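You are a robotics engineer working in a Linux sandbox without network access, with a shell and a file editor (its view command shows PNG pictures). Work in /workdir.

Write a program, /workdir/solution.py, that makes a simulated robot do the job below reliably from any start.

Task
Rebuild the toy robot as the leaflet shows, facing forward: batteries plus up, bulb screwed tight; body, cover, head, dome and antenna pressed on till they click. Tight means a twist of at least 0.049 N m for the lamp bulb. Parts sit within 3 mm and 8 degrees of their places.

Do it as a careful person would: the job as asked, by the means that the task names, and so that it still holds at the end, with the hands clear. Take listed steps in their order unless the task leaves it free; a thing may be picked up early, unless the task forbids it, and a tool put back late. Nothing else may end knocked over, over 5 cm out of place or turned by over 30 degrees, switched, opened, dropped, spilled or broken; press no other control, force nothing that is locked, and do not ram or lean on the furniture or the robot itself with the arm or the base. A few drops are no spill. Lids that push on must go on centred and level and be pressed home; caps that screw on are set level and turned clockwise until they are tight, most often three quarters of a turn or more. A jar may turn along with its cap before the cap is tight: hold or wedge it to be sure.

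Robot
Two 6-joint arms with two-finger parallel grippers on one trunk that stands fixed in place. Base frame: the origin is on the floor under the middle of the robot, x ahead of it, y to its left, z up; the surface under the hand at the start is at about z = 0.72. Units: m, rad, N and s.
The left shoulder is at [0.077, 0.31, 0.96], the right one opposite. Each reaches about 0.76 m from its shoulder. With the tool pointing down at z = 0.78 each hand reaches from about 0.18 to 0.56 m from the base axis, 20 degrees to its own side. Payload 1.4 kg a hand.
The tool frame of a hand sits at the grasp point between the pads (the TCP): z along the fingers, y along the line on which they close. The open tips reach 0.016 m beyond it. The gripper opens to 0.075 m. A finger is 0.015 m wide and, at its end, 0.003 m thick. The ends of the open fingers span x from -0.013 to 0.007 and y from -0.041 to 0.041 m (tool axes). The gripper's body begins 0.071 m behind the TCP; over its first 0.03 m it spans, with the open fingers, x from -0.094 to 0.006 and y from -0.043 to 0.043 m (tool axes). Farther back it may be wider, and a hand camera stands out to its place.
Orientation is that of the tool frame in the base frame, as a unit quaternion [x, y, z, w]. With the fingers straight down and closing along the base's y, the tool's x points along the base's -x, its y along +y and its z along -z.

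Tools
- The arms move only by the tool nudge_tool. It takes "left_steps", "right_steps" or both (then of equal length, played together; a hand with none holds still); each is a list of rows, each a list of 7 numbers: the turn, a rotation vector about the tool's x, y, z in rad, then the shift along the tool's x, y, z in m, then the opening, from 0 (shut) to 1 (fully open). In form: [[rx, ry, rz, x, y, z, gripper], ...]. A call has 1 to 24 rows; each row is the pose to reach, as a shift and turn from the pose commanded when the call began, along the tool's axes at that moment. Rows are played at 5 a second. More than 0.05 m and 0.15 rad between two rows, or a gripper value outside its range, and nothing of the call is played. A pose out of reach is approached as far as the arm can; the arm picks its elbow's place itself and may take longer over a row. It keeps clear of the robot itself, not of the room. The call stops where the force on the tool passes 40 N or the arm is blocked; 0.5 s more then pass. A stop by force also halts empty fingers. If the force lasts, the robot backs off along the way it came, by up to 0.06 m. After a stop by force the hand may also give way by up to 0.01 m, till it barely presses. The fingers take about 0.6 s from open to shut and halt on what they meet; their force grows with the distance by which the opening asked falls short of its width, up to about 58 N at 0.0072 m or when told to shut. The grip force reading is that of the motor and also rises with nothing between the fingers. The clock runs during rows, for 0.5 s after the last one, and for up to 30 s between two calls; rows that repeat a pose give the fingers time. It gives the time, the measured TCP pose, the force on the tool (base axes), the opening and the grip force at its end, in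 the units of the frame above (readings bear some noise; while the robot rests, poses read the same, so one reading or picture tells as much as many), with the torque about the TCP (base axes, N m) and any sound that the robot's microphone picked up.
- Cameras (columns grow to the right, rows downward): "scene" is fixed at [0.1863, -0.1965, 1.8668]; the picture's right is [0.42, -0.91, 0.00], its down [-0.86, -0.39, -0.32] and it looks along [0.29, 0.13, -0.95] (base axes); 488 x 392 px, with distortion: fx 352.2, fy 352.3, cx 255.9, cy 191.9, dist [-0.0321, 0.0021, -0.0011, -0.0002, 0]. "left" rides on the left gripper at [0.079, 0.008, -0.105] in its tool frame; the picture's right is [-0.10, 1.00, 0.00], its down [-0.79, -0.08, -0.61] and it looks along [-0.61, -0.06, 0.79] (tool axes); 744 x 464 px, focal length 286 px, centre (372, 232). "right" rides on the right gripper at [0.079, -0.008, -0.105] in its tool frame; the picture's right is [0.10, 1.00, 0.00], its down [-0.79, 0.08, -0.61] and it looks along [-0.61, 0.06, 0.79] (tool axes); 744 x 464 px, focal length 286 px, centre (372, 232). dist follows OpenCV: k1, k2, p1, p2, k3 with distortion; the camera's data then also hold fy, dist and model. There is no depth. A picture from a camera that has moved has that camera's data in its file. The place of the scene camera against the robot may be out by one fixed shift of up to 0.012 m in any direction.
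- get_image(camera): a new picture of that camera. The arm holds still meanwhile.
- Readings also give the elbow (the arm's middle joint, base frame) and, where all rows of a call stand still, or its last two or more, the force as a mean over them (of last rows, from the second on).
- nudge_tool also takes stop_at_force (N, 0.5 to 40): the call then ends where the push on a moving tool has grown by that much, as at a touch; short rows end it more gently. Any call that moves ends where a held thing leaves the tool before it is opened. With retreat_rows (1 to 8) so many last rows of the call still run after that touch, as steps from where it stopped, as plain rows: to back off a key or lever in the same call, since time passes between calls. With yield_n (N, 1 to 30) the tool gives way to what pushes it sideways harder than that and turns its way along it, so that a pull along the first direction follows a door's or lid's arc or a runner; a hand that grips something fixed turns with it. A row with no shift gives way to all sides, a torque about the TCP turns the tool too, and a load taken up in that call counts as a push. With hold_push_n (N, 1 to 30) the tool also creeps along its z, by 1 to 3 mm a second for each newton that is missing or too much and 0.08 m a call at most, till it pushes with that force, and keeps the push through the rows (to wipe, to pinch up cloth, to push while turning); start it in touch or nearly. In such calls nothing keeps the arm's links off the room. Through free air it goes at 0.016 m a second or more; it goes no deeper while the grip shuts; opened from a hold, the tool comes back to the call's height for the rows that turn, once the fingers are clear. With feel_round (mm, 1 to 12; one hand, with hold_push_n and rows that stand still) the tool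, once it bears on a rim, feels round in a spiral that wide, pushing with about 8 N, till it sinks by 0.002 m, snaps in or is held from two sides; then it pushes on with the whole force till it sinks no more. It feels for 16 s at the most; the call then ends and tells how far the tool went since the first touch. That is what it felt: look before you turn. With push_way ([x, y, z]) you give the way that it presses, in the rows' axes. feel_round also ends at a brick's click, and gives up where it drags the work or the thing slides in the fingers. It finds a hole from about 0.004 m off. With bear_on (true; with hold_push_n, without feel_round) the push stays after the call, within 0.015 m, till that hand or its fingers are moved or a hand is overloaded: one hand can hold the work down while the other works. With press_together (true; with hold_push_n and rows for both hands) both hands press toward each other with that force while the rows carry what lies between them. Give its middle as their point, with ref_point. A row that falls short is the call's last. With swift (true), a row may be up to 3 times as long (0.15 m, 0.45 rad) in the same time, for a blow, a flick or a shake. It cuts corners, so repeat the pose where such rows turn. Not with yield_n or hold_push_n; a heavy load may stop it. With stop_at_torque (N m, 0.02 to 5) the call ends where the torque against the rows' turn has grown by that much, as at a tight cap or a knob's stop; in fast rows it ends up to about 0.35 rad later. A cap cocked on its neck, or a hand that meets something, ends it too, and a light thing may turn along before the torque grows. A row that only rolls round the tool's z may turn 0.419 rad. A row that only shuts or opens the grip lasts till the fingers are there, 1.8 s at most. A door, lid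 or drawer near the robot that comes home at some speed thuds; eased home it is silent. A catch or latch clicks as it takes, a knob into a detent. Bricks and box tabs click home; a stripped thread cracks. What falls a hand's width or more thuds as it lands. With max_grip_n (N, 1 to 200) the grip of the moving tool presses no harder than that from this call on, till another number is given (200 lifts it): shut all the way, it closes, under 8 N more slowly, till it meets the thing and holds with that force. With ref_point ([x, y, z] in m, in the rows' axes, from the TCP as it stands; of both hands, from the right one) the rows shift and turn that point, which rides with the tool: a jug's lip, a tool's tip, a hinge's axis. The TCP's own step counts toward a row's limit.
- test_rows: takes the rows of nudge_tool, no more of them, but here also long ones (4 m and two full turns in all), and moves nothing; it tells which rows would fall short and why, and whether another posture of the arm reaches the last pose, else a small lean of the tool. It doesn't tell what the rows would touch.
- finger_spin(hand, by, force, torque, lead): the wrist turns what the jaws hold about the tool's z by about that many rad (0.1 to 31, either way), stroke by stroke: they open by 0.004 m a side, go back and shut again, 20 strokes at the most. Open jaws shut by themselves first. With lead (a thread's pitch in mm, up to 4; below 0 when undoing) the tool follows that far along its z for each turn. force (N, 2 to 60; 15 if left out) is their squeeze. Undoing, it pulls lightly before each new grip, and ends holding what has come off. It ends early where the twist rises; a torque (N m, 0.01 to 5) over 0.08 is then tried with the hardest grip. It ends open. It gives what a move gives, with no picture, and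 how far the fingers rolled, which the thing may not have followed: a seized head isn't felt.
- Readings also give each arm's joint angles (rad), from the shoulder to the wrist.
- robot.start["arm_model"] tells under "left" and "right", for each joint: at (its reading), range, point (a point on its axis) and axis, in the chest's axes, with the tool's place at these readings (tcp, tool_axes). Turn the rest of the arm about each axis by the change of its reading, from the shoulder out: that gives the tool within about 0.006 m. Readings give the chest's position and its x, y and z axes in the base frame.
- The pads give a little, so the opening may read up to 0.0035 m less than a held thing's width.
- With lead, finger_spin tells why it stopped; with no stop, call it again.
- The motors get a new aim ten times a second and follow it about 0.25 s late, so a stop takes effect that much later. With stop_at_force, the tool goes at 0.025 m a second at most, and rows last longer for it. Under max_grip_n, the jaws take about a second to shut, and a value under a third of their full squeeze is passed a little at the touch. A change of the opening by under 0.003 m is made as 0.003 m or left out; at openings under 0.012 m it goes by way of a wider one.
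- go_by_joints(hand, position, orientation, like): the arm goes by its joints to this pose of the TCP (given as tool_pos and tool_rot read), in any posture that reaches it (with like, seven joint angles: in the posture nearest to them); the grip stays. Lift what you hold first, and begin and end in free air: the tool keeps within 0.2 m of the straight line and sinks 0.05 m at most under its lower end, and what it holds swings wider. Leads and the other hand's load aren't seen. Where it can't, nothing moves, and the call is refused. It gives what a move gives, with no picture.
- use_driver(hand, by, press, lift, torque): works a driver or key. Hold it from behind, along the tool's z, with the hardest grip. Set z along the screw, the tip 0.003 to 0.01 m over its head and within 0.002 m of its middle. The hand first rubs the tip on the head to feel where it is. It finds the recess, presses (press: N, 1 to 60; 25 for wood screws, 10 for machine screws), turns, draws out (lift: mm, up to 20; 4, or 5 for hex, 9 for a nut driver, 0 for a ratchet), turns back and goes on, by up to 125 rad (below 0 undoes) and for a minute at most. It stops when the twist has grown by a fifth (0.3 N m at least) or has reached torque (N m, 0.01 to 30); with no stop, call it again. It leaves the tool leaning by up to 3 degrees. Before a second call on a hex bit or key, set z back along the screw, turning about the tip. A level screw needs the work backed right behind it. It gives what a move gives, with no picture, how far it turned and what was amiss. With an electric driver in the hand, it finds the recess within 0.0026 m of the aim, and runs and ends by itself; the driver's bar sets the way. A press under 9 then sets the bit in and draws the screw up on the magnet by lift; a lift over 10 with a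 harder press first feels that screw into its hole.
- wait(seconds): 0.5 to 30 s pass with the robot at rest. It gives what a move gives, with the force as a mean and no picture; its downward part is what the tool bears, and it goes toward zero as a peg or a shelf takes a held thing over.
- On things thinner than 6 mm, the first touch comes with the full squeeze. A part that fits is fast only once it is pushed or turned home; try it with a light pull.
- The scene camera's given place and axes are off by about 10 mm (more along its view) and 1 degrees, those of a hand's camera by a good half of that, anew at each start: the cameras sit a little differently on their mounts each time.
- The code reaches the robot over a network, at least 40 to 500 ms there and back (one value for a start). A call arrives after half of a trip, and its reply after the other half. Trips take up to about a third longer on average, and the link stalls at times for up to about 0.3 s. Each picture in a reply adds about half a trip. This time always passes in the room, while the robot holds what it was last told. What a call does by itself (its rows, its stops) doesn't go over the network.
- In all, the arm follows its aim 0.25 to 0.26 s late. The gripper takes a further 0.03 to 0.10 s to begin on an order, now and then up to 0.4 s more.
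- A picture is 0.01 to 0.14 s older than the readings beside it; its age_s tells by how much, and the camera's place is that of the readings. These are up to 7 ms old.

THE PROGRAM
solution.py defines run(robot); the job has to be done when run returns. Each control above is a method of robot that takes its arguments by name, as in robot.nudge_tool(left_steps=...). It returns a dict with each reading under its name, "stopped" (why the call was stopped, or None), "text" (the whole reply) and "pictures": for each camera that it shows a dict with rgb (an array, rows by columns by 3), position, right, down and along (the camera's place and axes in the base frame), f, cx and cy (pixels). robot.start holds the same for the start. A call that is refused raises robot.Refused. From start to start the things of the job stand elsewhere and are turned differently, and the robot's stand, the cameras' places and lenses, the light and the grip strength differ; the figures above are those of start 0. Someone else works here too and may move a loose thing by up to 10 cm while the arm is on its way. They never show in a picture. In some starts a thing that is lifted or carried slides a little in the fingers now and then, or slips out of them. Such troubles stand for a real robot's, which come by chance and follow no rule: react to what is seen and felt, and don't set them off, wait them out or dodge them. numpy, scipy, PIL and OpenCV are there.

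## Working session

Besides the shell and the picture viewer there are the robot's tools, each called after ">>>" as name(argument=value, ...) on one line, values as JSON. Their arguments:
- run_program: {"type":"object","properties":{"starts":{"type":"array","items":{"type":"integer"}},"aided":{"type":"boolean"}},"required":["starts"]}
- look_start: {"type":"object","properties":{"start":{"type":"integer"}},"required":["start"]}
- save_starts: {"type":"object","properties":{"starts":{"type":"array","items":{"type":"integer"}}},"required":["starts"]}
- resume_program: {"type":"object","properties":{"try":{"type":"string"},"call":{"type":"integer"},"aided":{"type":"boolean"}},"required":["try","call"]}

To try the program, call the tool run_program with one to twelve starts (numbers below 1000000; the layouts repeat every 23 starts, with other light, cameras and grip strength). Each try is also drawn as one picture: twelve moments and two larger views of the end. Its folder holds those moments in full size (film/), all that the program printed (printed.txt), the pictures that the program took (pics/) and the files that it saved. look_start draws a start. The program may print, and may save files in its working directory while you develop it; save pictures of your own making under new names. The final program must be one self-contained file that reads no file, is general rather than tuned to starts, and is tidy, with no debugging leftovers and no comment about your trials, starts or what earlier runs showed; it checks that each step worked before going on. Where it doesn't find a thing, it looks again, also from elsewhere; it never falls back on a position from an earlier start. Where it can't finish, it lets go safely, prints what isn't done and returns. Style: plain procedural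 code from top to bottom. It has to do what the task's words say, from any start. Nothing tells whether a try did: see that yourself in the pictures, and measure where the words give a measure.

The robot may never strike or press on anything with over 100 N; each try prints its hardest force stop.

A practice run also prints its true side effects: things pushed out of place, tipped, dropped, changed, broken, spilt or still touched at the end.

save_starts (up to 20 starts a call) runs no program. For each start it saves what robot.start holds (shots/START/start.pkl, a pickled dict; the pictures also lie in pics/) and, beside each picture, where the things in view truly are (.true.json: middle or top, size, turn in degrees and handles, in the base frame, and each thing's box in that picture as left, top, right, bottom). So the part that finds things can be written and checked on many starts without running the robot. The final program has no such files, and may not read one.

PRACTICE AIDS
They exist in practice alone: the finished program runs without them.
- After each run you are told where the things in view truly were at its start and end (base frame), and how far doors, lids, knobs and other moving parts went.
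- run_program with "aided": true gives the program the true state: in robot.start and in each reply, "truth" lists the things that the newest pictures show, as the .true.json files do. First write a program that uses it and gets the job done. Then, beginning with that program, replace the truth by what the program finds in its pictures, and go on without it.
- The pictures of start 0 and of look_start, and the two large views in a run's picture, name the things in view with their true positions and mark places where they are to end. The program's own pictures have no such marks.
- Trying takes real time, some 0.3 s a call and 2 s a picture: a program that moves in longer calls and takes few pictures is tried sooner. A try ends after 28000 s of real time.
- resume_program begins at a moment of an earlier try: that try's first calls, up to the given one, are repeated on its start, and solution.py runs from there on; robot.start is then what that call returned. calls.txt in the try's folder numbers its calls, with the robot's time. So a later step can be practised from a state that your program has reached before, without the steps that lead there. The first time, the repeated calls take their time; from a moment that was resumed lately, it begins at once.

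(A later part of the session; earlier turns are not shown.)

```bash
cd /workdir; cat src/h_plan.py src/e_room.py
```

```text
# ---------------------------------------------------------------- Choosing grips, and stops on the table to change them

Z = 2
WORK = shift([0.32, -0.04, TABLE]) @ turn(2, -135 * DEG)  # where both hands reach the whole toy
STEPS = [  # the leaflet: a kind of part, what it goes on, its place there (mm) and its turn (degrees)
    ('base', 'room', (0, 0, 0), 0), ('leg', 'base', (20, 0, 30), 0), ('leg', 'base', (-20, 0, 30), 0), ('body', 'base', (0, 0, 80), 0),
    ('battery', 'body', (18, 5.3, 32.5), 0), ('battery', 'body', (-18, 5.3, 32.5), 0), ('panel', 'body', (0, -20.6, 22.5), 0),
    ('cover', 'body', (0, 0, 70), 0), ('arm', 'cover', (51.1, 0, -44), 0), ('arm', 'cover', (-51.1, 0, -44), 180),
    ('head', 'cover', (0, 0, 20), 0), ('bulb', 'head', (0, 0, 32), 0), ('dome', 'head', (0, 0, 40), 0), ('antenna', 'dome', (0, 0, 31), 0)]
ENTRY = dict(base=0, leg=64, body=14, battery=37.5, panel=47.5, cover=5, arm=16, head=10, bulb=8, dome=3, antenna=8)  # mm over the seat: first touch
IN = dict(leg=61.5, body=11.5, battery=35.2, panel=45.2, cover=3.4, arm=13.9, head=8.8, bulb=5.8, dome=2.4, antenna=6.2)  # and: its foot is in
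LET_GO = dict(leg=(0, 12, 24, 36), battery=(0, 8, 16), panel=(0, 8, 16))  # mm over the seat, for parts that slide home by themselves
CLICKS = ('body', 'cover', 'head', 'dome', 'antenna')
PRESSED_HELD = ('cover', 'head', 'antenna')  # the others are let go and then pressed on top
GRIPS = dict(  # the axis along which the jaws close, the width, a cost, and points for the pads' middle (mm)
    base=[(X, 48, 0, [(0, 0, 76)]), (X, 8, 0.7, [(20, 0, 76), (-20, 0, 76)]), (Y, 8, 1.5, [(20, 0, 76), (-20, 0, 76)])],
    leg=[(X, 26, 0, [(0, 0, 25), (0, 0, 37)]), (Y, 30, 0, [(0, 0, 25), (0, 0, 37)]), (Z, 50, 0.5, [(0, 0, 25)])],
    body=[(Y, 52.6, 0, [(x, 0, z) for x in (-30, 30) for z in (35, 52)]), (Z, 70, 0.5, [(0, 8, 35)]),
          (Z, 70, 0.8, [(x, 16, 35) for x in (-19, 0, 19)])],
    battery=[(X, 14.2, 0, [(0, 0, 38)]), (X, 14.2, 0.2, [(0, 0, 26)])],
    panel=[(Y, 4, 0, [(0, 0, 52)]), (X, 49.6, 0.6, [(0, 0, 50), (0, 0, 32)])],
    cover=[(Y, 52.4, 0, [(0, 0, 12)]), (X, 12, 0.6, [(0, 0, 25)]), (Y, 12, 0.6, [(0, 0, 25)]), (Y, 24, 2, [(-51, 0, 12), (51, 0, 12)])],
    arm=[(Y, 18, 0, [(9, 0, 70), (21, 0, 70)]), (X, 40, 0.4, [(11, 0, 70)]), (Y, 15, 0.6, [(22.3, 0, 50)])],
    head=[(Y, 44, 0, [(0, 0, 22)]), (X, 56, 0.5, [(0, 0, 21.7)])],
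    bulb=[(X, 14.6, 0, [(0, 0, 18)]), (Z, 29, 1, [(0, 0, 14.5)])],
    dome=[(X, 39.6, 0, [(0, 0, 14)]), (X, 13.6, 0.3, [(0, 0, 35)])],
    antenna=[(X, 11.6, 0, [(0, 0, 13.5)]), (X, 3.6, 1, [(0, 0, 28)]), (Z, 48, 2, [(0, 0, 24)])])
PADS = [(-1, 2, 0), (-1, 9, 0.2), (-1, 11.5, 0.5), (3, 12, 0.8), (-4.5, 12, 0.8)]  # where that point lies on the pads (x, z), and a cost
SLIM = ('leg', 'battery', 'panel', 'cover', 'arm', 'bulb', 'antenna')  # kinds that may be held at the very tips
RESTS = dict(  # the ways in which a kind may be put down
    base=[UP], leg=[UP, (X, 90), (Y, 90)], body=[UP, (Y, 90), (Y, -90), (X, 90)], battery=[UP], panel=[], cover=[UP], arm=[(X, 90), (X, -90)],
    head=[UP, (X, 90), (X, -90), (X, 180)], bulb=[(X, 90)], dome=[UP, (X, 90)], antenna=[(X, 90)])
SPOTS = [(0.33, 0.13), (0.33, -0.21), (0.33, 0.21), (0.32, -0.33), (0.41, 0.2), (0.40, -0.27), (0.33, -0.44), (0.41, 0.08), (0.48, -0.07)]
LIFT, PICK = 0.03, 2.5


def seat_of(step):
    """A step's place in the frame of what it goes on."""
    kind, _, place, angle = step
    return WORK if kind == 'base' else shift(np.multiply(place, MM)) @ turn(2, angle * DEG)


def hover_of(kind, share=1.0):
    """Where a part waits, in the frame of its seat, with this share of the usual room."""
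    return shift([0.008 * share * (kind == 'arm'), 0, ENTRY[kind] * MM + share * dict(dome=0.03, base=0.02, cover=0.02).get(kind, 0.012)])


def symmetries(kind):
    """The turns that leave a thing the same."""
    if kind == 'leg':
        return np.array([rise(0.025) @ turn(0, a) @ turn(2, b) @ rise(-0.025) for a in (0, np.pi) for b in (0, np.pi)])
    return turn(2, np.arange(0, 360, 15 if kind in ROUND else 360) * DEG)


def opening_for(width):
    return min(width + 7 * MM, 75 * MM)


@functools.cache
def grips_of(kind):
    """The poses of the tool on a thing, in its frame, and their widths and costs."""
    grips = []
    for axis, width, cost, points in GRIPS[kind]:
        closing = [turn(2, -np.pi / 2), np.eye(4), turn(0, np.pi / 2)][axis]
        for point, flip, (x, z, more) in itertools.product(points, (0, np.pi), PADS[:5 if kind in SLIM else 2]):
            tools = shift(np.multiply(point, MM)) @ closing @ turn(1, np.arange(48) * 7.5 * DEG) @ turn(2, flip) @ shift([-x * MM, 0, -z * MM])
            gaps = [gap_to(model_of(kind), np.eye(4), placed(tools @ rise(-back), gripper_balls(round(opening))))
                    for back, opening in zip((0, 0.012, 0.025, 0.04), [width + 3] + [opening_for(width * MM) / MM] * 3)]
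            grips += [(T, width * MM, cost + more) for T in tools[np.min(gaps, 0) > 0.3 * MM]]
    return [np.array(column) for column in zip(*grips)]


def costs_at(name, places, grips, widths, moves):
    """For each place (a set of equal poses of the thing), hand and grip: the cost of holding it there, and the best of the poses.

    The hand must be free to draw back, and to make the given moves in the room's frame.
    """
    cost = np.full(places.shape[:2] + (2, len(grips)), np.inf, np.float32)
    backs, held = back_of(kind_of(name), grips), frames[name]['on'] in SIDE
    least_room, least_gap = (0.02, -1.5 * MM) if held else (0.05, 1 * MM)
    for k, poses in enumerate(places):
        tools = poses[:, None] @ grips
        lean = np.arccos(np.clip(-tools[..., 2, 2], -1, 1))
        low = (tools[..., 2, :] @ np.array([[0.088, 0, -0.116, 1], [-0.084, 0, -0.06, 1]]).T - [0.025, 0.009]).min(-1) < TABLE
        index = np.argwhere(~low & (lean < 96 * DEG))
        tools, lean = tools[tuple(index.T)], lean[tuple(index.T)]
        for h, hand in enumerate(SIDE):
            some = np.flatnonzero(leeway(backward(hand, tools)) > -0.02)
            stages = np.stack([tools[some], tools[some] @ rise(-backs[index[some, 1]])] + [move @ tools[some] for move in moves], 1)
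            q = joints_for(hand, stages)
            room = (leeway(q) + [0, 0.1 if held else 0.035, *[0.035] * len(moves)]).min(1)
            shunned = sum((travel_of(q[:, 0], failed) < 0.07 for other, failed in now['failed'] if other == hand), np.zeros(len(q)))
            for width in np.unique(widths[index[some[room > least_room], 1]]):
                few = np.flatnonzero((room > least_room) & (widths[index[some, 1]] == width))
                balls = gripper_balls(round(opening_for(width) / MM))
                gap = gap_to_room(np.concatenate([placed(stages[few, 0], balls), arm_balls(hand, q[few, 0])], 1), [name])
                few, gap = few[gap > least_gap], gap[gap > least_gap]
                if len(few):
                    later = np.concatenate([placed(stages[few, 1:], balls[::2]), arm_balls(hand, q[few, 1:])], 2)
                    gap = np.minimum(gap, gap_to_room(later, [name]).min(1) - 1 * MM)
                    pose_index, grip_index = index[some[few]].T
                    cost[k, pose_index, h, grip_index] = np.where(gap > least_gap, 2 * (gap < 1 * MM), np.inf) + 0.6 * (lean[some[few]] / (45 * DEG)) ** 2 \
                        + 1.5 * ramp(gap, 7 * MM, 1 * MM) ** 2 + ramp(room[few], 0.25, 0.05) ** 2 + shunned[few] ** 2
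    return cost.min(1), cost.argmin(1)


def rests_for(name, most):
    """Sets of equal poses in which a thing could be put down on the free part of the table."""
    kind, places = kind_of(name), []
    reach = np.hypot(*np.ptp(shape(name)['corners'], axis=0)[[0, 2]]) / 2
    spots = [(x, y) for x, y in SPOTS if gap_to_room(np.array([[x + a, y + b, TABLE + 0.021, 0] for a in (-reach, 0, reach) for b in (-reach, 0, reach)]),
             [name]) > 0.02 and np.hypot(x - WORK[0, 3], y - WORK[1, 3]) > 0.1 + reach]
    for (x, y), way in itertools.product(spots[:most], RESTS[kind]):
        equal = symmetries(kind) if way == UP or kind not in ROUND else np.array([np.eye(4)] * 23 + [turn(2, np.pi)])
        places += [shift([x, y, TABLE]) @ heading @ lying(kind, way) @ equal for heading in headings(kind, way, 22.5)]
    return np.array(places)


def grip_cost(name, other=None, move=np.eye(4)):
    """How hard a thing is to take as it lies, or would be if it or another thing were moved so."""
    (grips, widths, extra), moved = grips_of(kind_of(name)), frames[other or name]
    before, moved['pose'] = moved['pose'], move @ moved['pose']
    cost = costs_at(name, (where(name) @ symmetries(kind_of(name)))[None], grips, widths, [rise(LIFT)])[0] + extra
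    moved['pose'] = before
    return cost.min()


def easiest(name, grips, width, moves, extra=0):
    """The cost, the hand and the grip, of those given, that suit a thing best where it stands."""
    cost = costs_at(name, where(name)[None, None], grips, np.full(len(grips), width), moves)[0][0] + extra
    h, g = np.unravel_index(cost.argmin(), cost.shape)
    return cost[h, g], list(SIDE)[h], grips[g]


def lies_on(foam, name):
    return (np.abs(apply(inv(where(foam)), middle_of(name))[:2]) < [0.1, 0.095]).all()


def slide_of(name, point, way, length):
    """The move that a thing on the table makes when it is pushed at a point."""
    move, middle, gyration = np.eye(4), middle_of(name), 0.52 * shape(name)['radius']
    for _ in range(8):
        arm = move[:3, :3] @ (point - middle) * [1, 1, 0]
        pace = (gyration ** 2 * way + arm * (arm @ way)) / (gyration ** 2 + arm @ arm) * length / 8
        move = shift(apply(move, middle) + pace) @ turn(2, np.cross(arm, pace)[2] / gyration ** 2) @ shift(-apply(move, middle)) @ move
    return move


def shoves_of(name):
    """The pushes with shut fingers that a thing on the table allows: cost, hand, the tool's first pose, way, travel and the thing's move."""
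    corners = apply(where(name), shape(name)['corners'])
    low, high = corners[:, 2].min(), corners[:, 2].max()
    height = TABLE + 0.007 if name in FOAMS else max(TABLE + 0.007, 0.6 * low + 0.4 * high)
    ring = np.c_[cv2.boxPoints(cv2.minAreaRect(np.float32(corners[:, :2] / MM))) * MM, np.full(4, height)]
    tools = turn(2, np.arange(12) * 30 * DEG)[:, None, None] @ turn(1, np.pi - np.array([0, 20, 35, 48, 60]) * DEG)[:, None] \
        @ turn(2, np.arange(4) * 90 * DEG) @ shift(-TIPS_END)
    balls = placed(where(name), thing_balls(name))
    neighbours = [other for other in known() if other != name and gap_to(shape(other), where(other), balls) < AMPLE and not (
        (other in FOAMS and low > TABLE + 0.008) or (name in FOAMS and lies_on(name, other)))]
    shares, lengths = ([0.35, 0.5, 0.65], [0.022]) if name in FOAMS else ([0.14, 0.5, 0.86], [0.02, 0.04])
    for (a, b), share, length in itertools.product(zip(ring, np.roll(ring, 1, 0)), shares, lengths):
        point, way = a + share * (b - a), unit(ring.mean(0) - (a + b) / 2)
        move, starts = slide_of(name, point, way, length), shift(point - 0.012 * way) @ tools.reshape(-1, 4, 4)
        gaps = gap_to(shape(name), where(name), placed(starts, gripper_balls(0)))
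        starts, gaps = starts[gaps > 4 * MM], gaps[gaps > 4 * MM]
        blocked = any(gap_to(shape(other), where(other), placed(move, balls)) < min(gap_to(shape(other), where(other), balls), 0.004) - 0.003
                      for other in neighbours)
        strays = np.linalg.norm(apply(move, middle_of(name)) - middle_of(name) + frames[name].get('shoved', 0)) > 0.04
        if len(starts) and not blocked and not (name in FOAMS and strays):
            cost, hand, grip = easiest(name, inv(where(name)) @ starts, -7 * MM, [shift(way * (length + 0.008))])
            yield cost, hand, where(name) @ grip, way, length + gap_to(shape(name), where(name), placed(where(name) @ grip, gripper_balls(0))), move


def way_out(name):
    """The best way to a thing that is hard to grip: another part to set aside, or a thing and a push for it. None if nothing helps."""
    near = [other for other in riding('room') if other != name and 'step' not in frames[other]
            and np.linalg.norm(middle_of(other) - middle_of(name)) < 0.13 + shape(other)['radius']]
    ways = [(grip_cost(name) - 0.5, None)]
    for other in near:
        if grip_cost(name, other, rise(1.0)) < ways[0][0] - 0.5:
            if other in FOAMS:
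                ways += [(grip_cost(name, other, shove[5]) + 0.4 * shove[0], (other, shove)) for shove in shoves_of(other) if shove[0] < np.inf]
            elif RESTS[kind_of(other)]:
                ways += [(grip_cost(name, other, rise(1.0)) + 0.4 * grip_cost(other), (other, None))]
    for shove in shoves_of(name):
        if shove[0] < np.inf:
            balls = placed(rise(0.02) @ shove[5] @ where(name), thing_balls(name))
            far = min(np.linalg.norm(apply(shove[5], middle_of(name)) - shoulder(hand)) for hand in SIDE)
            ways += [(min(grip_cost(name, name, shove[5]), 30 * far - 50 * gap_to_room(balls, [name])) + 0.4 * shove[0] + 1, (name, shove))]
    return min(ways, key=lambda way: way[0])[1]


def plan(name, step):
    """The next move toward a step's seat (with no step: out of the way), or None if there is none.

    It gives the cost, the hand, the grip and its width, and the pose in which to leave the thing: either on the table or over its seat.
    """
    kind, holder = kind_of(name), frames[name]['on']
    grips, widths, extra = grips_of(kind)
    extra = np.tile(extra, (2, 1))
    if holder in SIDE:
        grips, widths = np.r_[grips, [inv(frames[name]['pose'])]], np.r_[widths, frames[name]['width']]
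        extra = np.c_[extra, [np.inf, np.inf]]
        start, turned = np.full(extra.shape, np.inf), np.zeros(extra.shape, int)
        start[list(SIDE).index(holder), -1] = 0
    else:
        start, turned = (a[0] for a in costs_at(name, (where(name) @ symmetries(kind))[None], grips, widths, [rise(LIFT)]))
        start = start + extra
    if start.min() == np.inf:
        return None
    value, targets = np.full(start.shape, np.inf), np.zeros(start.shape + (4, 4))
    if step:
        seat, heights = where(step[1]) @ seat_of(step), np.multiply(LET_GO.get(kind, [0]), MM)
        for height in heights:
            places = seat @ rise(height) @ symmetries(kind)
            hover = seat @ hover_of(kind, 0.45 if holder in SIDE else 1) @ rise(-height) @ inv(seat)
            cost, best = (a[0] for a in costs_at(name, places[None], grips, widths, [hover]))
            cost = cost + 20 * height + 1.2 * (kind in PRESSED_HELD) * ((places[best] @ grips)[..., 2, 2] > -np.cos(32 * DEG))
            targets[cost < value], value = places[best][cost < value], np.minimum(cost, value)
    direct = value
    places = rests_for(name, 5) if (start + value).min() > PICK + 2 else []
    if len(places):
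        cost, best = costs_at(name, places, grips, widths, [rise(LIFT)])
        onward = np.zeros(len(places))
        for _ in range(3 if step else 0):
            onward = PICK + (cost + extra + value).min((1, 2))
            value = np.minimum(value, (cost + onward[:, None, None]).min(0))
        via = cost + onward[:, None, None]
        value, stop = np.minimum(direct, via.min(0)), via.argmin(0)
        targets[value < direct] = places[stop, np.take_along_axis(best, stop[None], 0)[0]][value < direct]
    h, g = np.unravel_index(np.argmin(start + value), start.shape)
    if start[h, g] + value[h, g] < np.inf:
        return dict(cost=start[h, g] + value[h, g], hand=list(SIDE)[h], grip=grips[g], width=widths[g], turn=symmetries(kind)[turned[h, g]],
                    target=targets[h, g], last=value[h, g] == direct[h, g])


# ---------------------------------------------------------------- Keeping clear of things

AMPLE = 0.03
APART = 0.01  # more room between the two arms
PLATE = (0.16, 0.86)  # how far forward and up the plate goes on which the arms stand
CHANCE = np.random.default_rng(1)


@functools.cache
def gripper_balls(opening):
    """Balls (x, y, z, radius) that fill the fingers and then the gripper's body and camera, for an opening in mm."""
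    balls = []
    for z, count in ((13.5, 4), (9.5, 5), (5, 5), (0, 5), (-6, 5), (-13, 5), (-22, 4), (-32, 4), (-44, 3), (-57, 4)):
        x, inner, outer = np.reshape([np.interp(-z, -FINGER[:, 0], column) for column in FINGER[:, 1:].T], (2, 3)).T
        radius = (outer - inner) / 2
        ends = np.c_[x + radius * BOTH, inner + radius + opening / 2, [z, z], radius]
        balls += [ball * [1, s, 1, 1] for ball in np.linspace(*ends, count) for s in BOTH]
    balls += [(x, y, -77, 16) for x in (-80, -56, -32, -8) for y in (-34, -12, 12, 34)]
    balls += [(x, y, -60, 8) for x in (-84, -68) for y in np.linspace(-1, 1, 6) * max(30, opening / 2 + 13)]
    balls += [(-44, 0, z, 34) for z in (-110, -140, -170)] + [(0, 0, -105, 15), (25, 0, -108, 15), (52, 0, -112, 16), (88, 0, -116, 24)]
    return np.array(balls) * MM


def depth_of(kind, grips):
    """How far back from each grip the fingers are clear of the thing."""
    model = model_of(kind)
    x, _, z, _ = np.moveaxis(placed(inv(grips), np.pad(np.vstack([model['skin'][:150, :3], model['corners']]), ((0, 0), (0, 1)))), -1, 0)
    return np.where(x < 9 * MM, 15 * MM + np.minimum(x + 7 * MM, 0) - z, 0).max(-1)


def back_of(kind, grips):
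    """From how far back the hand sets out for each grip."""
    return np.maximum(depth_of(kind, grips) + 0.012, 0.03)


def placed(T, balls):
    points = balls[:, :3] @ np.swapaxes(T[..., :3, :3], -1, -2) + T[..., None, :3, 3]
    return np.concatenate([points, np.broadcast_to(balls[:, 3:], points.shape[:-1] + (1,))], -1)


def thing_balls(name):
    points = np.vstack([shape(name)['skin'][:60, :3], shape(name)['corners'][::len(shape(name)['corners']) // 24 + 1]])
    return np.c_[points, np.zeros(len(points))]


def hand_balls(hand):
    """The gripper and what it holds, in the tool's frame."""
    load = [placed(frames[name]['pose'], thing_balls(name)) for name in riding(hand)]
    return np.vstack([gripper_balls(round(arms[hand]['width'] / MM))] + load)


def arm_balls(hand, q):
    links = link_poses(hand, q + joint_error(hand, q))
    elbow, wrist, last = (links[i][..., :3, 3] for i in (2, 3, 4))
    points = np.stack([elbow + (wrist - elbow) * k / 4 for k in range(5)] + [last], -2)
    motors = placed(links[3], np.array([(60, 0, -40, 30)]) * MM), placed(links[4], np.array([(70, 0, -5, 36)]) * MM)
    return np.concatenate([np.concatenate([points, np.full(points.shape[:-1] + (1,), 0.045)], -1), *motors], -2)


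def all_balls(hand, q):
    return np.concatenate([placed(tool_at(hand, q), hand_balls(hand)), arm_balls(hand, q)], -2)


def gap_to(model, T, balls):
    """The least distance from each set of balls to a model at T, up to an ample one."""
    flat, prisms = balls.reshape(-1, 4), model['prisms']
    gap = np.full(len(flat), AMPLE)
    points = apply(inv(T), flat[:, :3])
    low, high = model['corners'].min(0), model['corners'].max(0)
    near = np.flatnonzero(np.maximum(low - points, points - high).max(1) < flat[:, 3] + AMPLE)
    d = np.abs(points[near, None] - prisms[:, :3]) - prisms[:, 3:6]
    side = np.linalg.norm(np.maximum(d[..., :2], 0), axis=2) + np.minimum(d[..., :2].max(2), 0) - prisms[:, 6]
    d = np.hypot(np.maximum(side, 0), np.maximum(d[..., 2], 0)) + np.minimum(np.maximum(side, d[..., 2]), 0)
    gap[near] = np.minimum(AMPLE, d.min(1) - flat[near, 3])
    return gap.reshape(balls.shape[:-1]).min(-1)


def gap_to_room(balls, leave_out=()):
    """The same to the table, the robot's plate and shoulders, and all that stands about."""
    x, y, z, radius = np.moveaxis(balls, -1, 0)
    plate = np.max([x - PLATE[0], z - PLATE[1], 0.71 * (x + z - sum(PLATE))], 0)
    shoulders = np.maximum(np.hypot(x - 0.06, np.abs(y) - 0.3) - 0.05, z - 1.05)
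    gap = np.minimum((np.min([z - TABLE, plate, shoulders], 0) - radius).min(-1), AMPLE)
    low, high = (balls[..., :3] - balls[..., 3:]).reshape(-1, 3).min(0), (balls[..., :3] + balls[..., 3:]).reshape(-1, 3).max(0)
    for name in known() + ['shop'] * ('shop' in now):
        T = now['shop'] if name == 'shop' else where(name)
        middle = apply(T, shape(name)['middle'])
        if name not in leave_out and np.linalg.norm(middle - np.clip(middle, low, high)) < shape(name)['radius'] + AMPLE:
            gap = np.minimum(gap, gap_to(shape(name), T, balls))
    return gap


def gap_to_arm(hand, q, balls):
    """The same to an arm at these joint angles."""
    own = hand_balls(hand)
    own = np.vstack([placed(tool_at(hand, q), own[(own[:, 3] > 0.005) | (np.arange(len(own)) % 5 == 0)]), arm_balls(hand, q)])
    flat = balls.reshape(-1, 4)
    gap = np.full(len(flat), AMPLE)
    reach = flat[:, 3:] + 0.045 + APART + AMPLE
    near = np.flatnonzero(((flat[:, :3] > own[:, :3].min(0) - reach) & (flat[:, :3] < own[:, :3].max(0) + reach)).all(1))
    gap[near] = np.minimum(AMPLE, (cdist(flat[near, :3], own[:, :3]) - own[:, 3]).min(1) - flat[near, 3] - APART)
    return gap.reshape(balls.shape[:-1]).min(-1)


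def gap_at(hand, q, other_arm=True):
    """How clear of everything the arm, with its jaws and load as they are, would be at these joint angles."""
    balls = all_balls(hand, q)
    gap = gap_to_room(balls, riding(hand) + riding(OTHER[hand]))
    return np.minimum(gap, gap_to_arm(OTHER[hand], arms[OTHER[hand]]['q'], balls)) if other_arm else gap


def travel_of(a, b):
    """About how far (m) the gripper goes between two sets of joint angles."""
    return np.linalg.norm((a - b) * [0.45, 0.45, 0.35, 0.2, 0.17, 0.1], axis=-1)


def find_way(hand, goal, margin):
    """Closely spaced joint angles that lead clear of everything to the goal, and the gap at each; None if there is no way."""
    ends = np.array([arms[hand]['q'], goal])
    tools, end_gaps = tool_at(hand, ends), gap_at(hand, ends)
    if end_gaps[1] < -2 * MM:
        return None
    inward = unit((shoulder(hand) - tools[:, :3, 3]) * [1, 1, 0])
    asides = [shift(inward * back + [0, 0, up]) @ tools for up in (0.02, 0.05, 0.1, 0.17) for back in (0, 0.04, 0.12)]
    asides += [tools @ rise(-back) for back in (0.03, 0.07, 0.12)]
    raised = [ends + angle * np.array([0, -1, 0.6, 0, 0, 0]) for angle in (0.1, 0.25)]
    strays = ends[0] + CHANCE.random((50, 1)) * (ends[1] - ends[0]) + CHANCE.normal([0, -0.4, 0.1, 0, 0, 0], 0.3, (50, 6))
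    nodes = np.vstack([joints_for(hand, np.vstack(asides)), *raised, strays, *arms[hand]['trail']])
    nodes = nodes[leeway(nodes) > 0.05]
    nodes = np.vstack([ends, nodes[gap_at(hand, nodes) > min(0.008, end_gaps.min())]])
    cost, legs = travel_of(nodes[:, None], nodes) + 0.04, {}
    for _ in range(150):
        came_from, route = dijkstra(cost, indices=1, return_predecessors=True)[1], [0]
        while route[-1] > 1 or len(route) == 1:
            route.append(came_from[route[-1]])
        if route[-1] < 0:
            return None
        for a, b in zip(route, route[1:]):
            if (a, b) not in legs:
                q = np.linspace(nodes[a], nodes[b], int(travel_of(nodes[a], nodes[b]) / 0.008) + 2)[1:]
                legs[a, b] = q, gap_at(hand, q)
                needed = np.minimum(margin, (end_gaps - 2 * MM + 8 * margin * travel_of(q[:, None], ends)).min(1))
                if (legs[a, b][1] < needed).any():
                    cost[a, b] = cost[b, a] = np.inf
                    break
        else:
            return [np.concatenate(part) for part in zip(*[legs[leg] for leg in zip(route, route[1:])])]
    return None
```

```bash
cd /workdir; cat src/j_run.py src/d_world.py
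```

```text
# ---------------------------------------------------------------- The job

def troubles():
    return RuntimeError, LookupError, np.linalg.LinAlgError, now['robot'].Refused


def survey():
    for hand, swings in (('left', [0, -24]), ('right', [-15, 12])):
        for q in lookouts(hand, swings):
            with contextlib.suppress(RuntimeError):
                go(hand, q, 75 * MM)
                look(hand)
        with contextlib.suppress(RuntimeError):
            go(hand, home(hand))


def sighted(kind):
    """A loose part of a kind that is known and proves to be there, or None. One that has been moved already comes first, then the nearest."""
    for name in sorted(loose(kind), key=lambda name: (-frames[name].get('handled', 0), middle_of(name)[0])):
        if trust_in(name) and inspect(name):
            return name
    return None


def locate(kind):
    """Finds a loose part: where it was, else round about there, else anywhere on the table."""
    name = sighted(kind)
    places = [middle_of(other) * [1, 1, 0] for other in loose(kind)]
    grid = [np.array([x, y, 0]) for x in (0.28, 0.42, 0.56, 0.69) for y in np.arange(-0.5, 0.4, 0.14)]
    start = places[0] if places else np.array([0.55, 0.2 if kind in ('leg', 'battery', 'panel', 'body') else -0.3, 0])
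    for k, place in enumerate(places + sorted(grid, key=lambda place: np.linalg.norm(place - start))):
        if name:
            break
        with contextlib.suppress(RuntimeError):
            look_at(place + [(x, y, TABLE + 0.02) for x in (-0.04, 0.04) for y in (-0.04, 0.04)], 0.25 if k < len(places) else 0.19, 20)
            name = sighted(kind)
    if not name:
        raise LookupError(f'no {kind} is to be seen')
    return name


def make_way(name):
    """Sets a neighbour aside, or gives the thing or its foam a push. Tells whether there was such a thing to do."""
    other, push = way_out(name) or (None, None)
    if push:
        shove(other, *push[1:])
    elif other and inspect(other):
        move = plan(other, None)
        if move:
            pick(other, move)
            set_aside(other)
    frames[name].update(fumbles=0, handled=1)
    return other is not None


def set_aside(name):
    move = not frames[name]['misses'] and plan(name, None)
    if move:
        put_down(name, move['target'])
    else:
        put_back(name)


def advance(step):
    """Takes a part one move nearer to its seat."""
    kind, held = step[0], riding('left') + riding('right')
    if frames.get('base', {}).get('lost'):
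        frames['base'].pop('step', None)
        frames['base']['trust'] = 0
        frames[locate('base')].update(step=STEPS[0], lost=False)
    if held and (kind_of(held[0]) != kind or frames[held[0]]['misses']):
        return set_aside(held[0])
    if kind == 'head' and not held and abs(askew()) > 8 * DEG and now['turns'] < 3:
        now['turns'] += 1
        return turn_toy()
    name = held[0] if held else locate(kind)
    if not held:
        move = plan(name, step)
        if (move is None or frames[name]['fumbles'] > 1) and make_way(name):
            return
        if move is None:
            raise RuntimeError(f'the {kind} cannot be gripped as it lies')
        pick(name, move)
    frames[name]['handled'] = 1
    move = plan(name, step)
    if move is None:
        set_aside(name)
    elif move['last'] and kind != 'base':
        put_in(name, step, move['target'])
    else:
        put_down(name, move['target'])
        if move['last']:
            frames[name]['step'] = step


def finish(name, step):
    """Checks a part that has been put in, and presses or screws it if it needs that. Tells whether it is home."""
    kind, frame = step[0], frames[name]
    if kind == 'base':
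        off = off_seat(name, step) if inspect(name) else np.ones(6)
        if np.abs(off[:3]).max() > 8 * DEG or np.abs(off[3:]).max() > 0.015:
            del frame['step']
        return 'step' in frame
    look_at_toy(name, step, kind in LET_GO or frame['reviews'] > 0)
    off = off_seat(name, step)
    if (kind in CLICKS and now['clicked']) or (frame.get('tight') and off[5] < 2 * MM):
        return True
    astray = frame['misses'] or np.abs(off[:3]).max() > 12 * DEG or np.abs(off[3:5]).max() > 4 * MM or off[5] > (ENTRY[kind] + 2) * MM
    if kind not in CLICKS + ('bulb',) and off[5] < 2.2 * MM and not astray:
        return True
    if frame['reviews'] < (2 if astray else kind in LET_GO):
        return review(name, step)
    if astray or frame['presses'] > 3:
        return unseat(name, step)
    frame.update(presses=frame['presses'] + 1, reviews=0)
    if kind == 'bulb':
        frame['tight'] = screw_tight(name, step)
    else:
        (press_on_top if kind in CLICKS and kind != 'antenna' else press_by_grip)(name, step)
        disturb(name, 1, [0.5, 0.5, 2 if kind in CLICKS else 5])
    return False


def review(name, step):
    """Takes both cameras to new views of a part that does not seem to be in its seat."""
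    frames[name]['reviews'] += 1
    for hand in (now['worker'], OTHER[now['worker']]):
        with contextlib.suppress(RuntimeError):
            watch_from_aside(hand, step, hand, [arms[OTHER[hand]]['q']])
    return False


def unseat(name, step):
    """Counts a part as loose again, unless a thread holds it."""
    if 'tight' in frames[name] and off_seat(name, step)[5] < 3 * MM:
        raise RuntimeError('the bulb does not get tight')
    frames[name]['lift'] = hover_of(step[0])[2, 3] - off_seat(name, step)[5]
    del frames[name]['step']
    move_onto('room', name)
    raise RuntimeError(f'the {step[0]} is not in its seat')


def make_fast(name, step):
    """From now on the part counts as a piece of the toy."""
    if step[0] != 'base':
        enter(name, step[1], seat_of(step), spread_about(np.eye(4), foot_of(step[0]), [0.4, 0.4, 1.2], [0.35, 0.35, 0.25]))
    frames[name].update(home=True, rivals=[])
    now['clicked'] = False


def recover():
    """After a mishap: forgets what has left the jaws, and backs the hands off."""
    for hand, arm in arms.items():
        for name in riding(hand):
            if has_slipped(name):
                move_onto('room', name)
                frames[name].update(pose=rise(TABLE + 0.02 - middle_of(name)[2]) @ where(name), trust=0, best=0, misses=1)
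        with contextlib.suppress(*troubles()):
            if not riding(hand) and arm['opening'] < arm['width'] - 1.5 * MM:
                set_jaws(hand, arm['width'] + 7 * MM)
            for k in range(3 if riding(hand) else 1):
                if gap_at(hand, arm['q'], False) < (0.02 if riding(hand) and not k else 0.008):
                    glide(hand, rise(LIFT) @ where(hand), 0.005) if riding(hand) else draw_back(hand)
    helper = OTHER[now['worker']]
    for hand in (helper, now['worker'], helper):
        with contextlib.suppress(*troubles()):
            if travel_of(arms[helper]['q'], home(helper)) > 0.03:
                go(hand, home(hand), beside=[])


def do_step(step):
    """Works at one step of the leaflet till it is done, or has failed too often."""
    now['failed'], mishaps = [], 0
    for _ in range(30):
        now['trying'] = []
        try:
            name = next((name for name in known() if frames[name].get('step') == step), None)
            if name is None:
                advance(step)
            elif finish(name, step):
                make_fast(name, step)
                return True
        except troubles() as trouble:
            print(f'Trouble: {trouble}.')
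            now['failed'] += now['trying']
            mishaps += 6 if isinstance(trouble, LookupError) else 1
            recover()
            if mishaps > 11:
                break
    return False


def stand_clear():
    """Puts down whatever is held, or else lets it go just over the table, and takes both hands away."""
    for hand in SIDE:
        with contextlib.suppress(*troubles()):
            for name in riding(hand):
                set_aside(name)
        with contextlib.suppress(*troubles()):
            go(hand, home(hand))
            for name in riding(hand):
                with contextlib.suppress(RuntimeError):
                    glide(hand, rise(TABLE + 0.002 - placed(where(hand), hand_balls(hand))[:, 2].min()) @ where(hand), stop_at_force=12)
                let_go(name)
                go(hand, home(hand))


def run(robot):
    begin(robot)
    undone = STEPS
    try:
        for hand in SIDE:
            calibrate_camera(hand)
        survey()
        undone = list(itertools.dropwhile(do_step, STEPS))
    except troubles() as trouble:
        print(f'Trouble: {trouble}.')
    stand_clear()
    print('Not done: ' + ', '.join(step[0] for step in undone) + '.' if undone else 'The toy robot is built.')


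# ---------------------------------------------------------------- One Kalman filter for the things and the arms' errors

PARTS = ['base', 'leg 1', 'leg 2', 'body', 'battery 1', 'battery 2', 'panel', 'cover', 'arm 1', 'arm 2', 'head', 'bulb', 'dome', 'antenna']
FOAMS = ['rack', 'tray']
BLOCKS = ['stand'] + [f'{hand} {what}' for hand in SIDE for what in ('shoulder', 'camera', 'offset', 'sag', 'drift')] + FOAMS + PARTS
SPAN = {name: slice(6 * i, 6 * i + 6) for i, name in enumerate(BLOCKS)}
SIZE = 6 * len(BLOCKS)
DRIFT = np.array([1.2, 1.2, 1.5, 3, 3, 3]) * 1e-3

now = {}     # the robot, its last reply and the filter's covariance
arms = {}    # for each hand: its joints as read and as aimed, its jaws, its camera's colour gains
frames = {}  # for each thing, camera and shoulder: what it is on, and its pose there
errors = {}  # for each hand: its joints' offsets, their sag under the arm's weight, and the rest, which drifts


def kind_of(name):
    return name.split()[0]


def shape(name):
    return model_of(kind_of(name))


def known():
    return [name for name in FOAMS + PARTS if name in frames]


def riding(parent):
    """The things that a hand or a thing carries."""
    return [name for name in known() if frames[name]['on'] == parent]


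def put(name, T):
    """Gives a thing a pose that owes nothing to what was known of it."""
    frames[name]['pose'] = T
    now['P'][SPAN[name]] = now['P'][:, SPAN[name]] = 0


def enter(name, parent, T, covariance):
    frames.setdefault(name, dict(best=0, fumbles=0)).update(on=parent, misses=0, trust=0, resting=False)
    put(name, T)
    loosen(name, covariance)


def loosen(name, covariance):
    now['P'][SPAN[name], SPAN[name]] += covariance


def begin(robot):
    now.clear()
    now.update(robot=robot, reply=robot.start, P=np.zeros((SIZE, SIZE)), clicked=False, worker='left', turns=0, failed=[], trying=[])
    frames.clear()
    enter('stand', 'room', np.eye(4), spread_about(np.eye(4), [0, 0, 0.9], [0.5, 0.8, 0.3], [6, 4, 4]))
    for hand in SIDE:
        q, picture = read_joints(hand, robot.start), robot.start['pictures'][hand]
        arms[hand] = dict(q=q, aim=q, opening=75 * MM, width=75 * MM, gain=np.ones(3), bias=np.zeros(6), drag=np.zeros((2, 6)), trail=[])
        axes, _, more = np.linalg.svd(np.array([picture['right'], picture['down'], picture['along']]).T)
        enter(hand + ' shoulder', 'stand', np.eye(4), spread_about(np.eye(4), shoulder(hand), 0.3, 2))
        enter(hand + ' camera', hand, inv(forward(hand, q)) @ pose(axes @ more, picture['position']), spread(0.6, 5))
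        for what, sigma in dict(offset=np.array([1, 1, 1, 3, 3, 3]) * DEG, sag=np.array([0, 2, 2, 5, 5, 5]) * 1e-3, drift=DRIFT).items():
            errors[f'{hand} {what}'] = np.zeros(6)
            loosen(f'{hand} {what}', np.diag(sigma ** 2))


def take_in(reply):
    """Notes a reply's readings. The farther an arm has gone, the less is left of what was known of its drift."""
    sounds = reply['text'].partition('heard:')[2]
    now.update(reply=reply, clicked=(now['clicked'] or 'snap' in sounds or 'click' in sounds) and 'pop' not in sounds)
    for hand, arm in arms.items():
        q, drift = read_joints(hand, reply), hand + ' drift'
        kept = np.exp(-np.linalg.norm(q - arm['q']) / 0.3)
        errors[drift] *= kept
        now['P'][SPAN[drift]] *= kept
        now['P'][:, SPAN[drift]] *= kept
        loosen(drift, np.diag((1 - kept ** 2) * DRIFT ** 2))
        arm.update(q=q, width=reply[hand + '_gripper_width'])


def joint_error(hand, q):
    return errors[hand + ' offset'] + errors[hand + ' sag'] * own_weight(q) + errors[hand + ' drift']


def step_up(name):
    """What a hand, camera or thing is on, and its pose there."""
    if name in SIDE:
        return name + ' shoulder', forward(name, arms[name]['q'] + joint_error(name, arms[name]['q']))
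    return frames[name]['on'], frames[name]['pose']


def where(name):
    if name == 'room':
        return np.eye(4)
    parent, T = step_up(name)
    return where(parent) @ T


def middle_of(name):
    return apply(where(name), shape(name)['middle'])


def sway(name):
    """The twist of a hand, camera or thing, in its own axes, for each number in the filter."""
    J = np.zeros((6, SIZE))
    if name == 'room':
        return J
    if name in SIDE:
        q = arms[name]['q']
        J[:, SPAN[name + ' offset']] = J[:, SPAN[name + ' drift']] = jacobian(name, q + joint_error(name, q))
        J[:, SPAN[name + ' sag']] = J[:, SPAN[name + ' offset']] * own_weight(q)
    else:
        J[:, SPAN[name]] = np.eye(6)
    parent, T = step_up(name)
    return J + adjoint(inv(T)) @ sway(parent)


def relative(frame, name):
    """The pose of a thing in a frame, and its sway there."""
    T = inv(where(frame)) @ where(name)
    return T, sway(name) - adjoint(inv(T)) @ sway(frame)


def learn(J, information, pull):
    PJ = now['P'] @ J.T
    gain = PJ @ np.linalg.inv(np.eye(len(J)) + information @ J @ PJ)
    P = now['P'] - gain @ information @ PJ.T
    now['P'], change = (P + P.T) / 2, gain @ pull
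    for name, frame in frames.items():
        frame['pose'] = frame['pose'] @ twist(change[SPAN[name]])
    for name in errors:
        errors[name] += change[SPAN[name]]


def beliefs():
    return now['P'].copy(), {name: frame['pose'] for name, frame in frames.items()}, {name: error.copy() for name, error in errors.items()}


def go_back_to(P, poses, old_errors):
    now['P'] = P.copy()
    errors.update({name: error.copy() for name, error in old_errors.items()})
    for name, T in poses.items():
        frames[name]['pose'] = T


def assume(frame, name, wanted, point, degrees, millimetres):
    """Tells the filter that a thing has this pose in a frame, within so much about and along the frame's axes at one of its points."""
    T, J = relative(frame, name)
    A = adjoint(inv(pose(wanted[:3, :3].T, point)))
    firm = np.linalg.inv(spread(degrees, millimetres))
    learn(A @ J, firm, firm @ A @ untwist(inv(T) @ wanted))


def move_onto(parent, name):
    """From now on the thing goes with this parent."""
    T, J = relative(parent, name)
    F = np.eye(SIZE)
    F[SPAN[name]] = J
    now['P'] = F @ now['P'] @ F.T
    frames[name].update(on=parent, pose=T)


def disturb(name, degrees, millimetres):
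    """The thing may have moved by so much about and along the room's axes."""
    loosen(name, spread_about(where(name), shape(name)['middle'], degrees, millimetres))


def play_in_jaws(name, degrees, millimetres):
    """The covariance of a held thing that may have slid by so much between the pads."""
    A = adjoint(inv(frames[name]['pose']) @ shift(TIPS))
    return A @ spread(np.minimum(degrees * np.array([0.25, 1, 0.25]), [0.5, 90, 0.5]), millimetres * np.array([1, 0.08, 1])) @ A.T


def relabel(name, S):
    """Turns the thing's own frame."""
    F = np.eye(SIZE)
    F[SPAN[name], SPAN[name]] = adjoint(inv(S))
    now['P'] = F @ now['P'] @ F.T
    frames[name]['pose'] = frames[name]['pose'] @ S


def tool_at(hand, q):
    return where(hand + ' shoulder') @ forward(hand, q + joint_error(hand, q))


def joints_for(hand, T):
    """The joint readings at which the tool truly has these poses."""
    q = backward(hand, inv(where(hand + ' shoulder')) @ T)
    return q - joint_error(hand, q)
```

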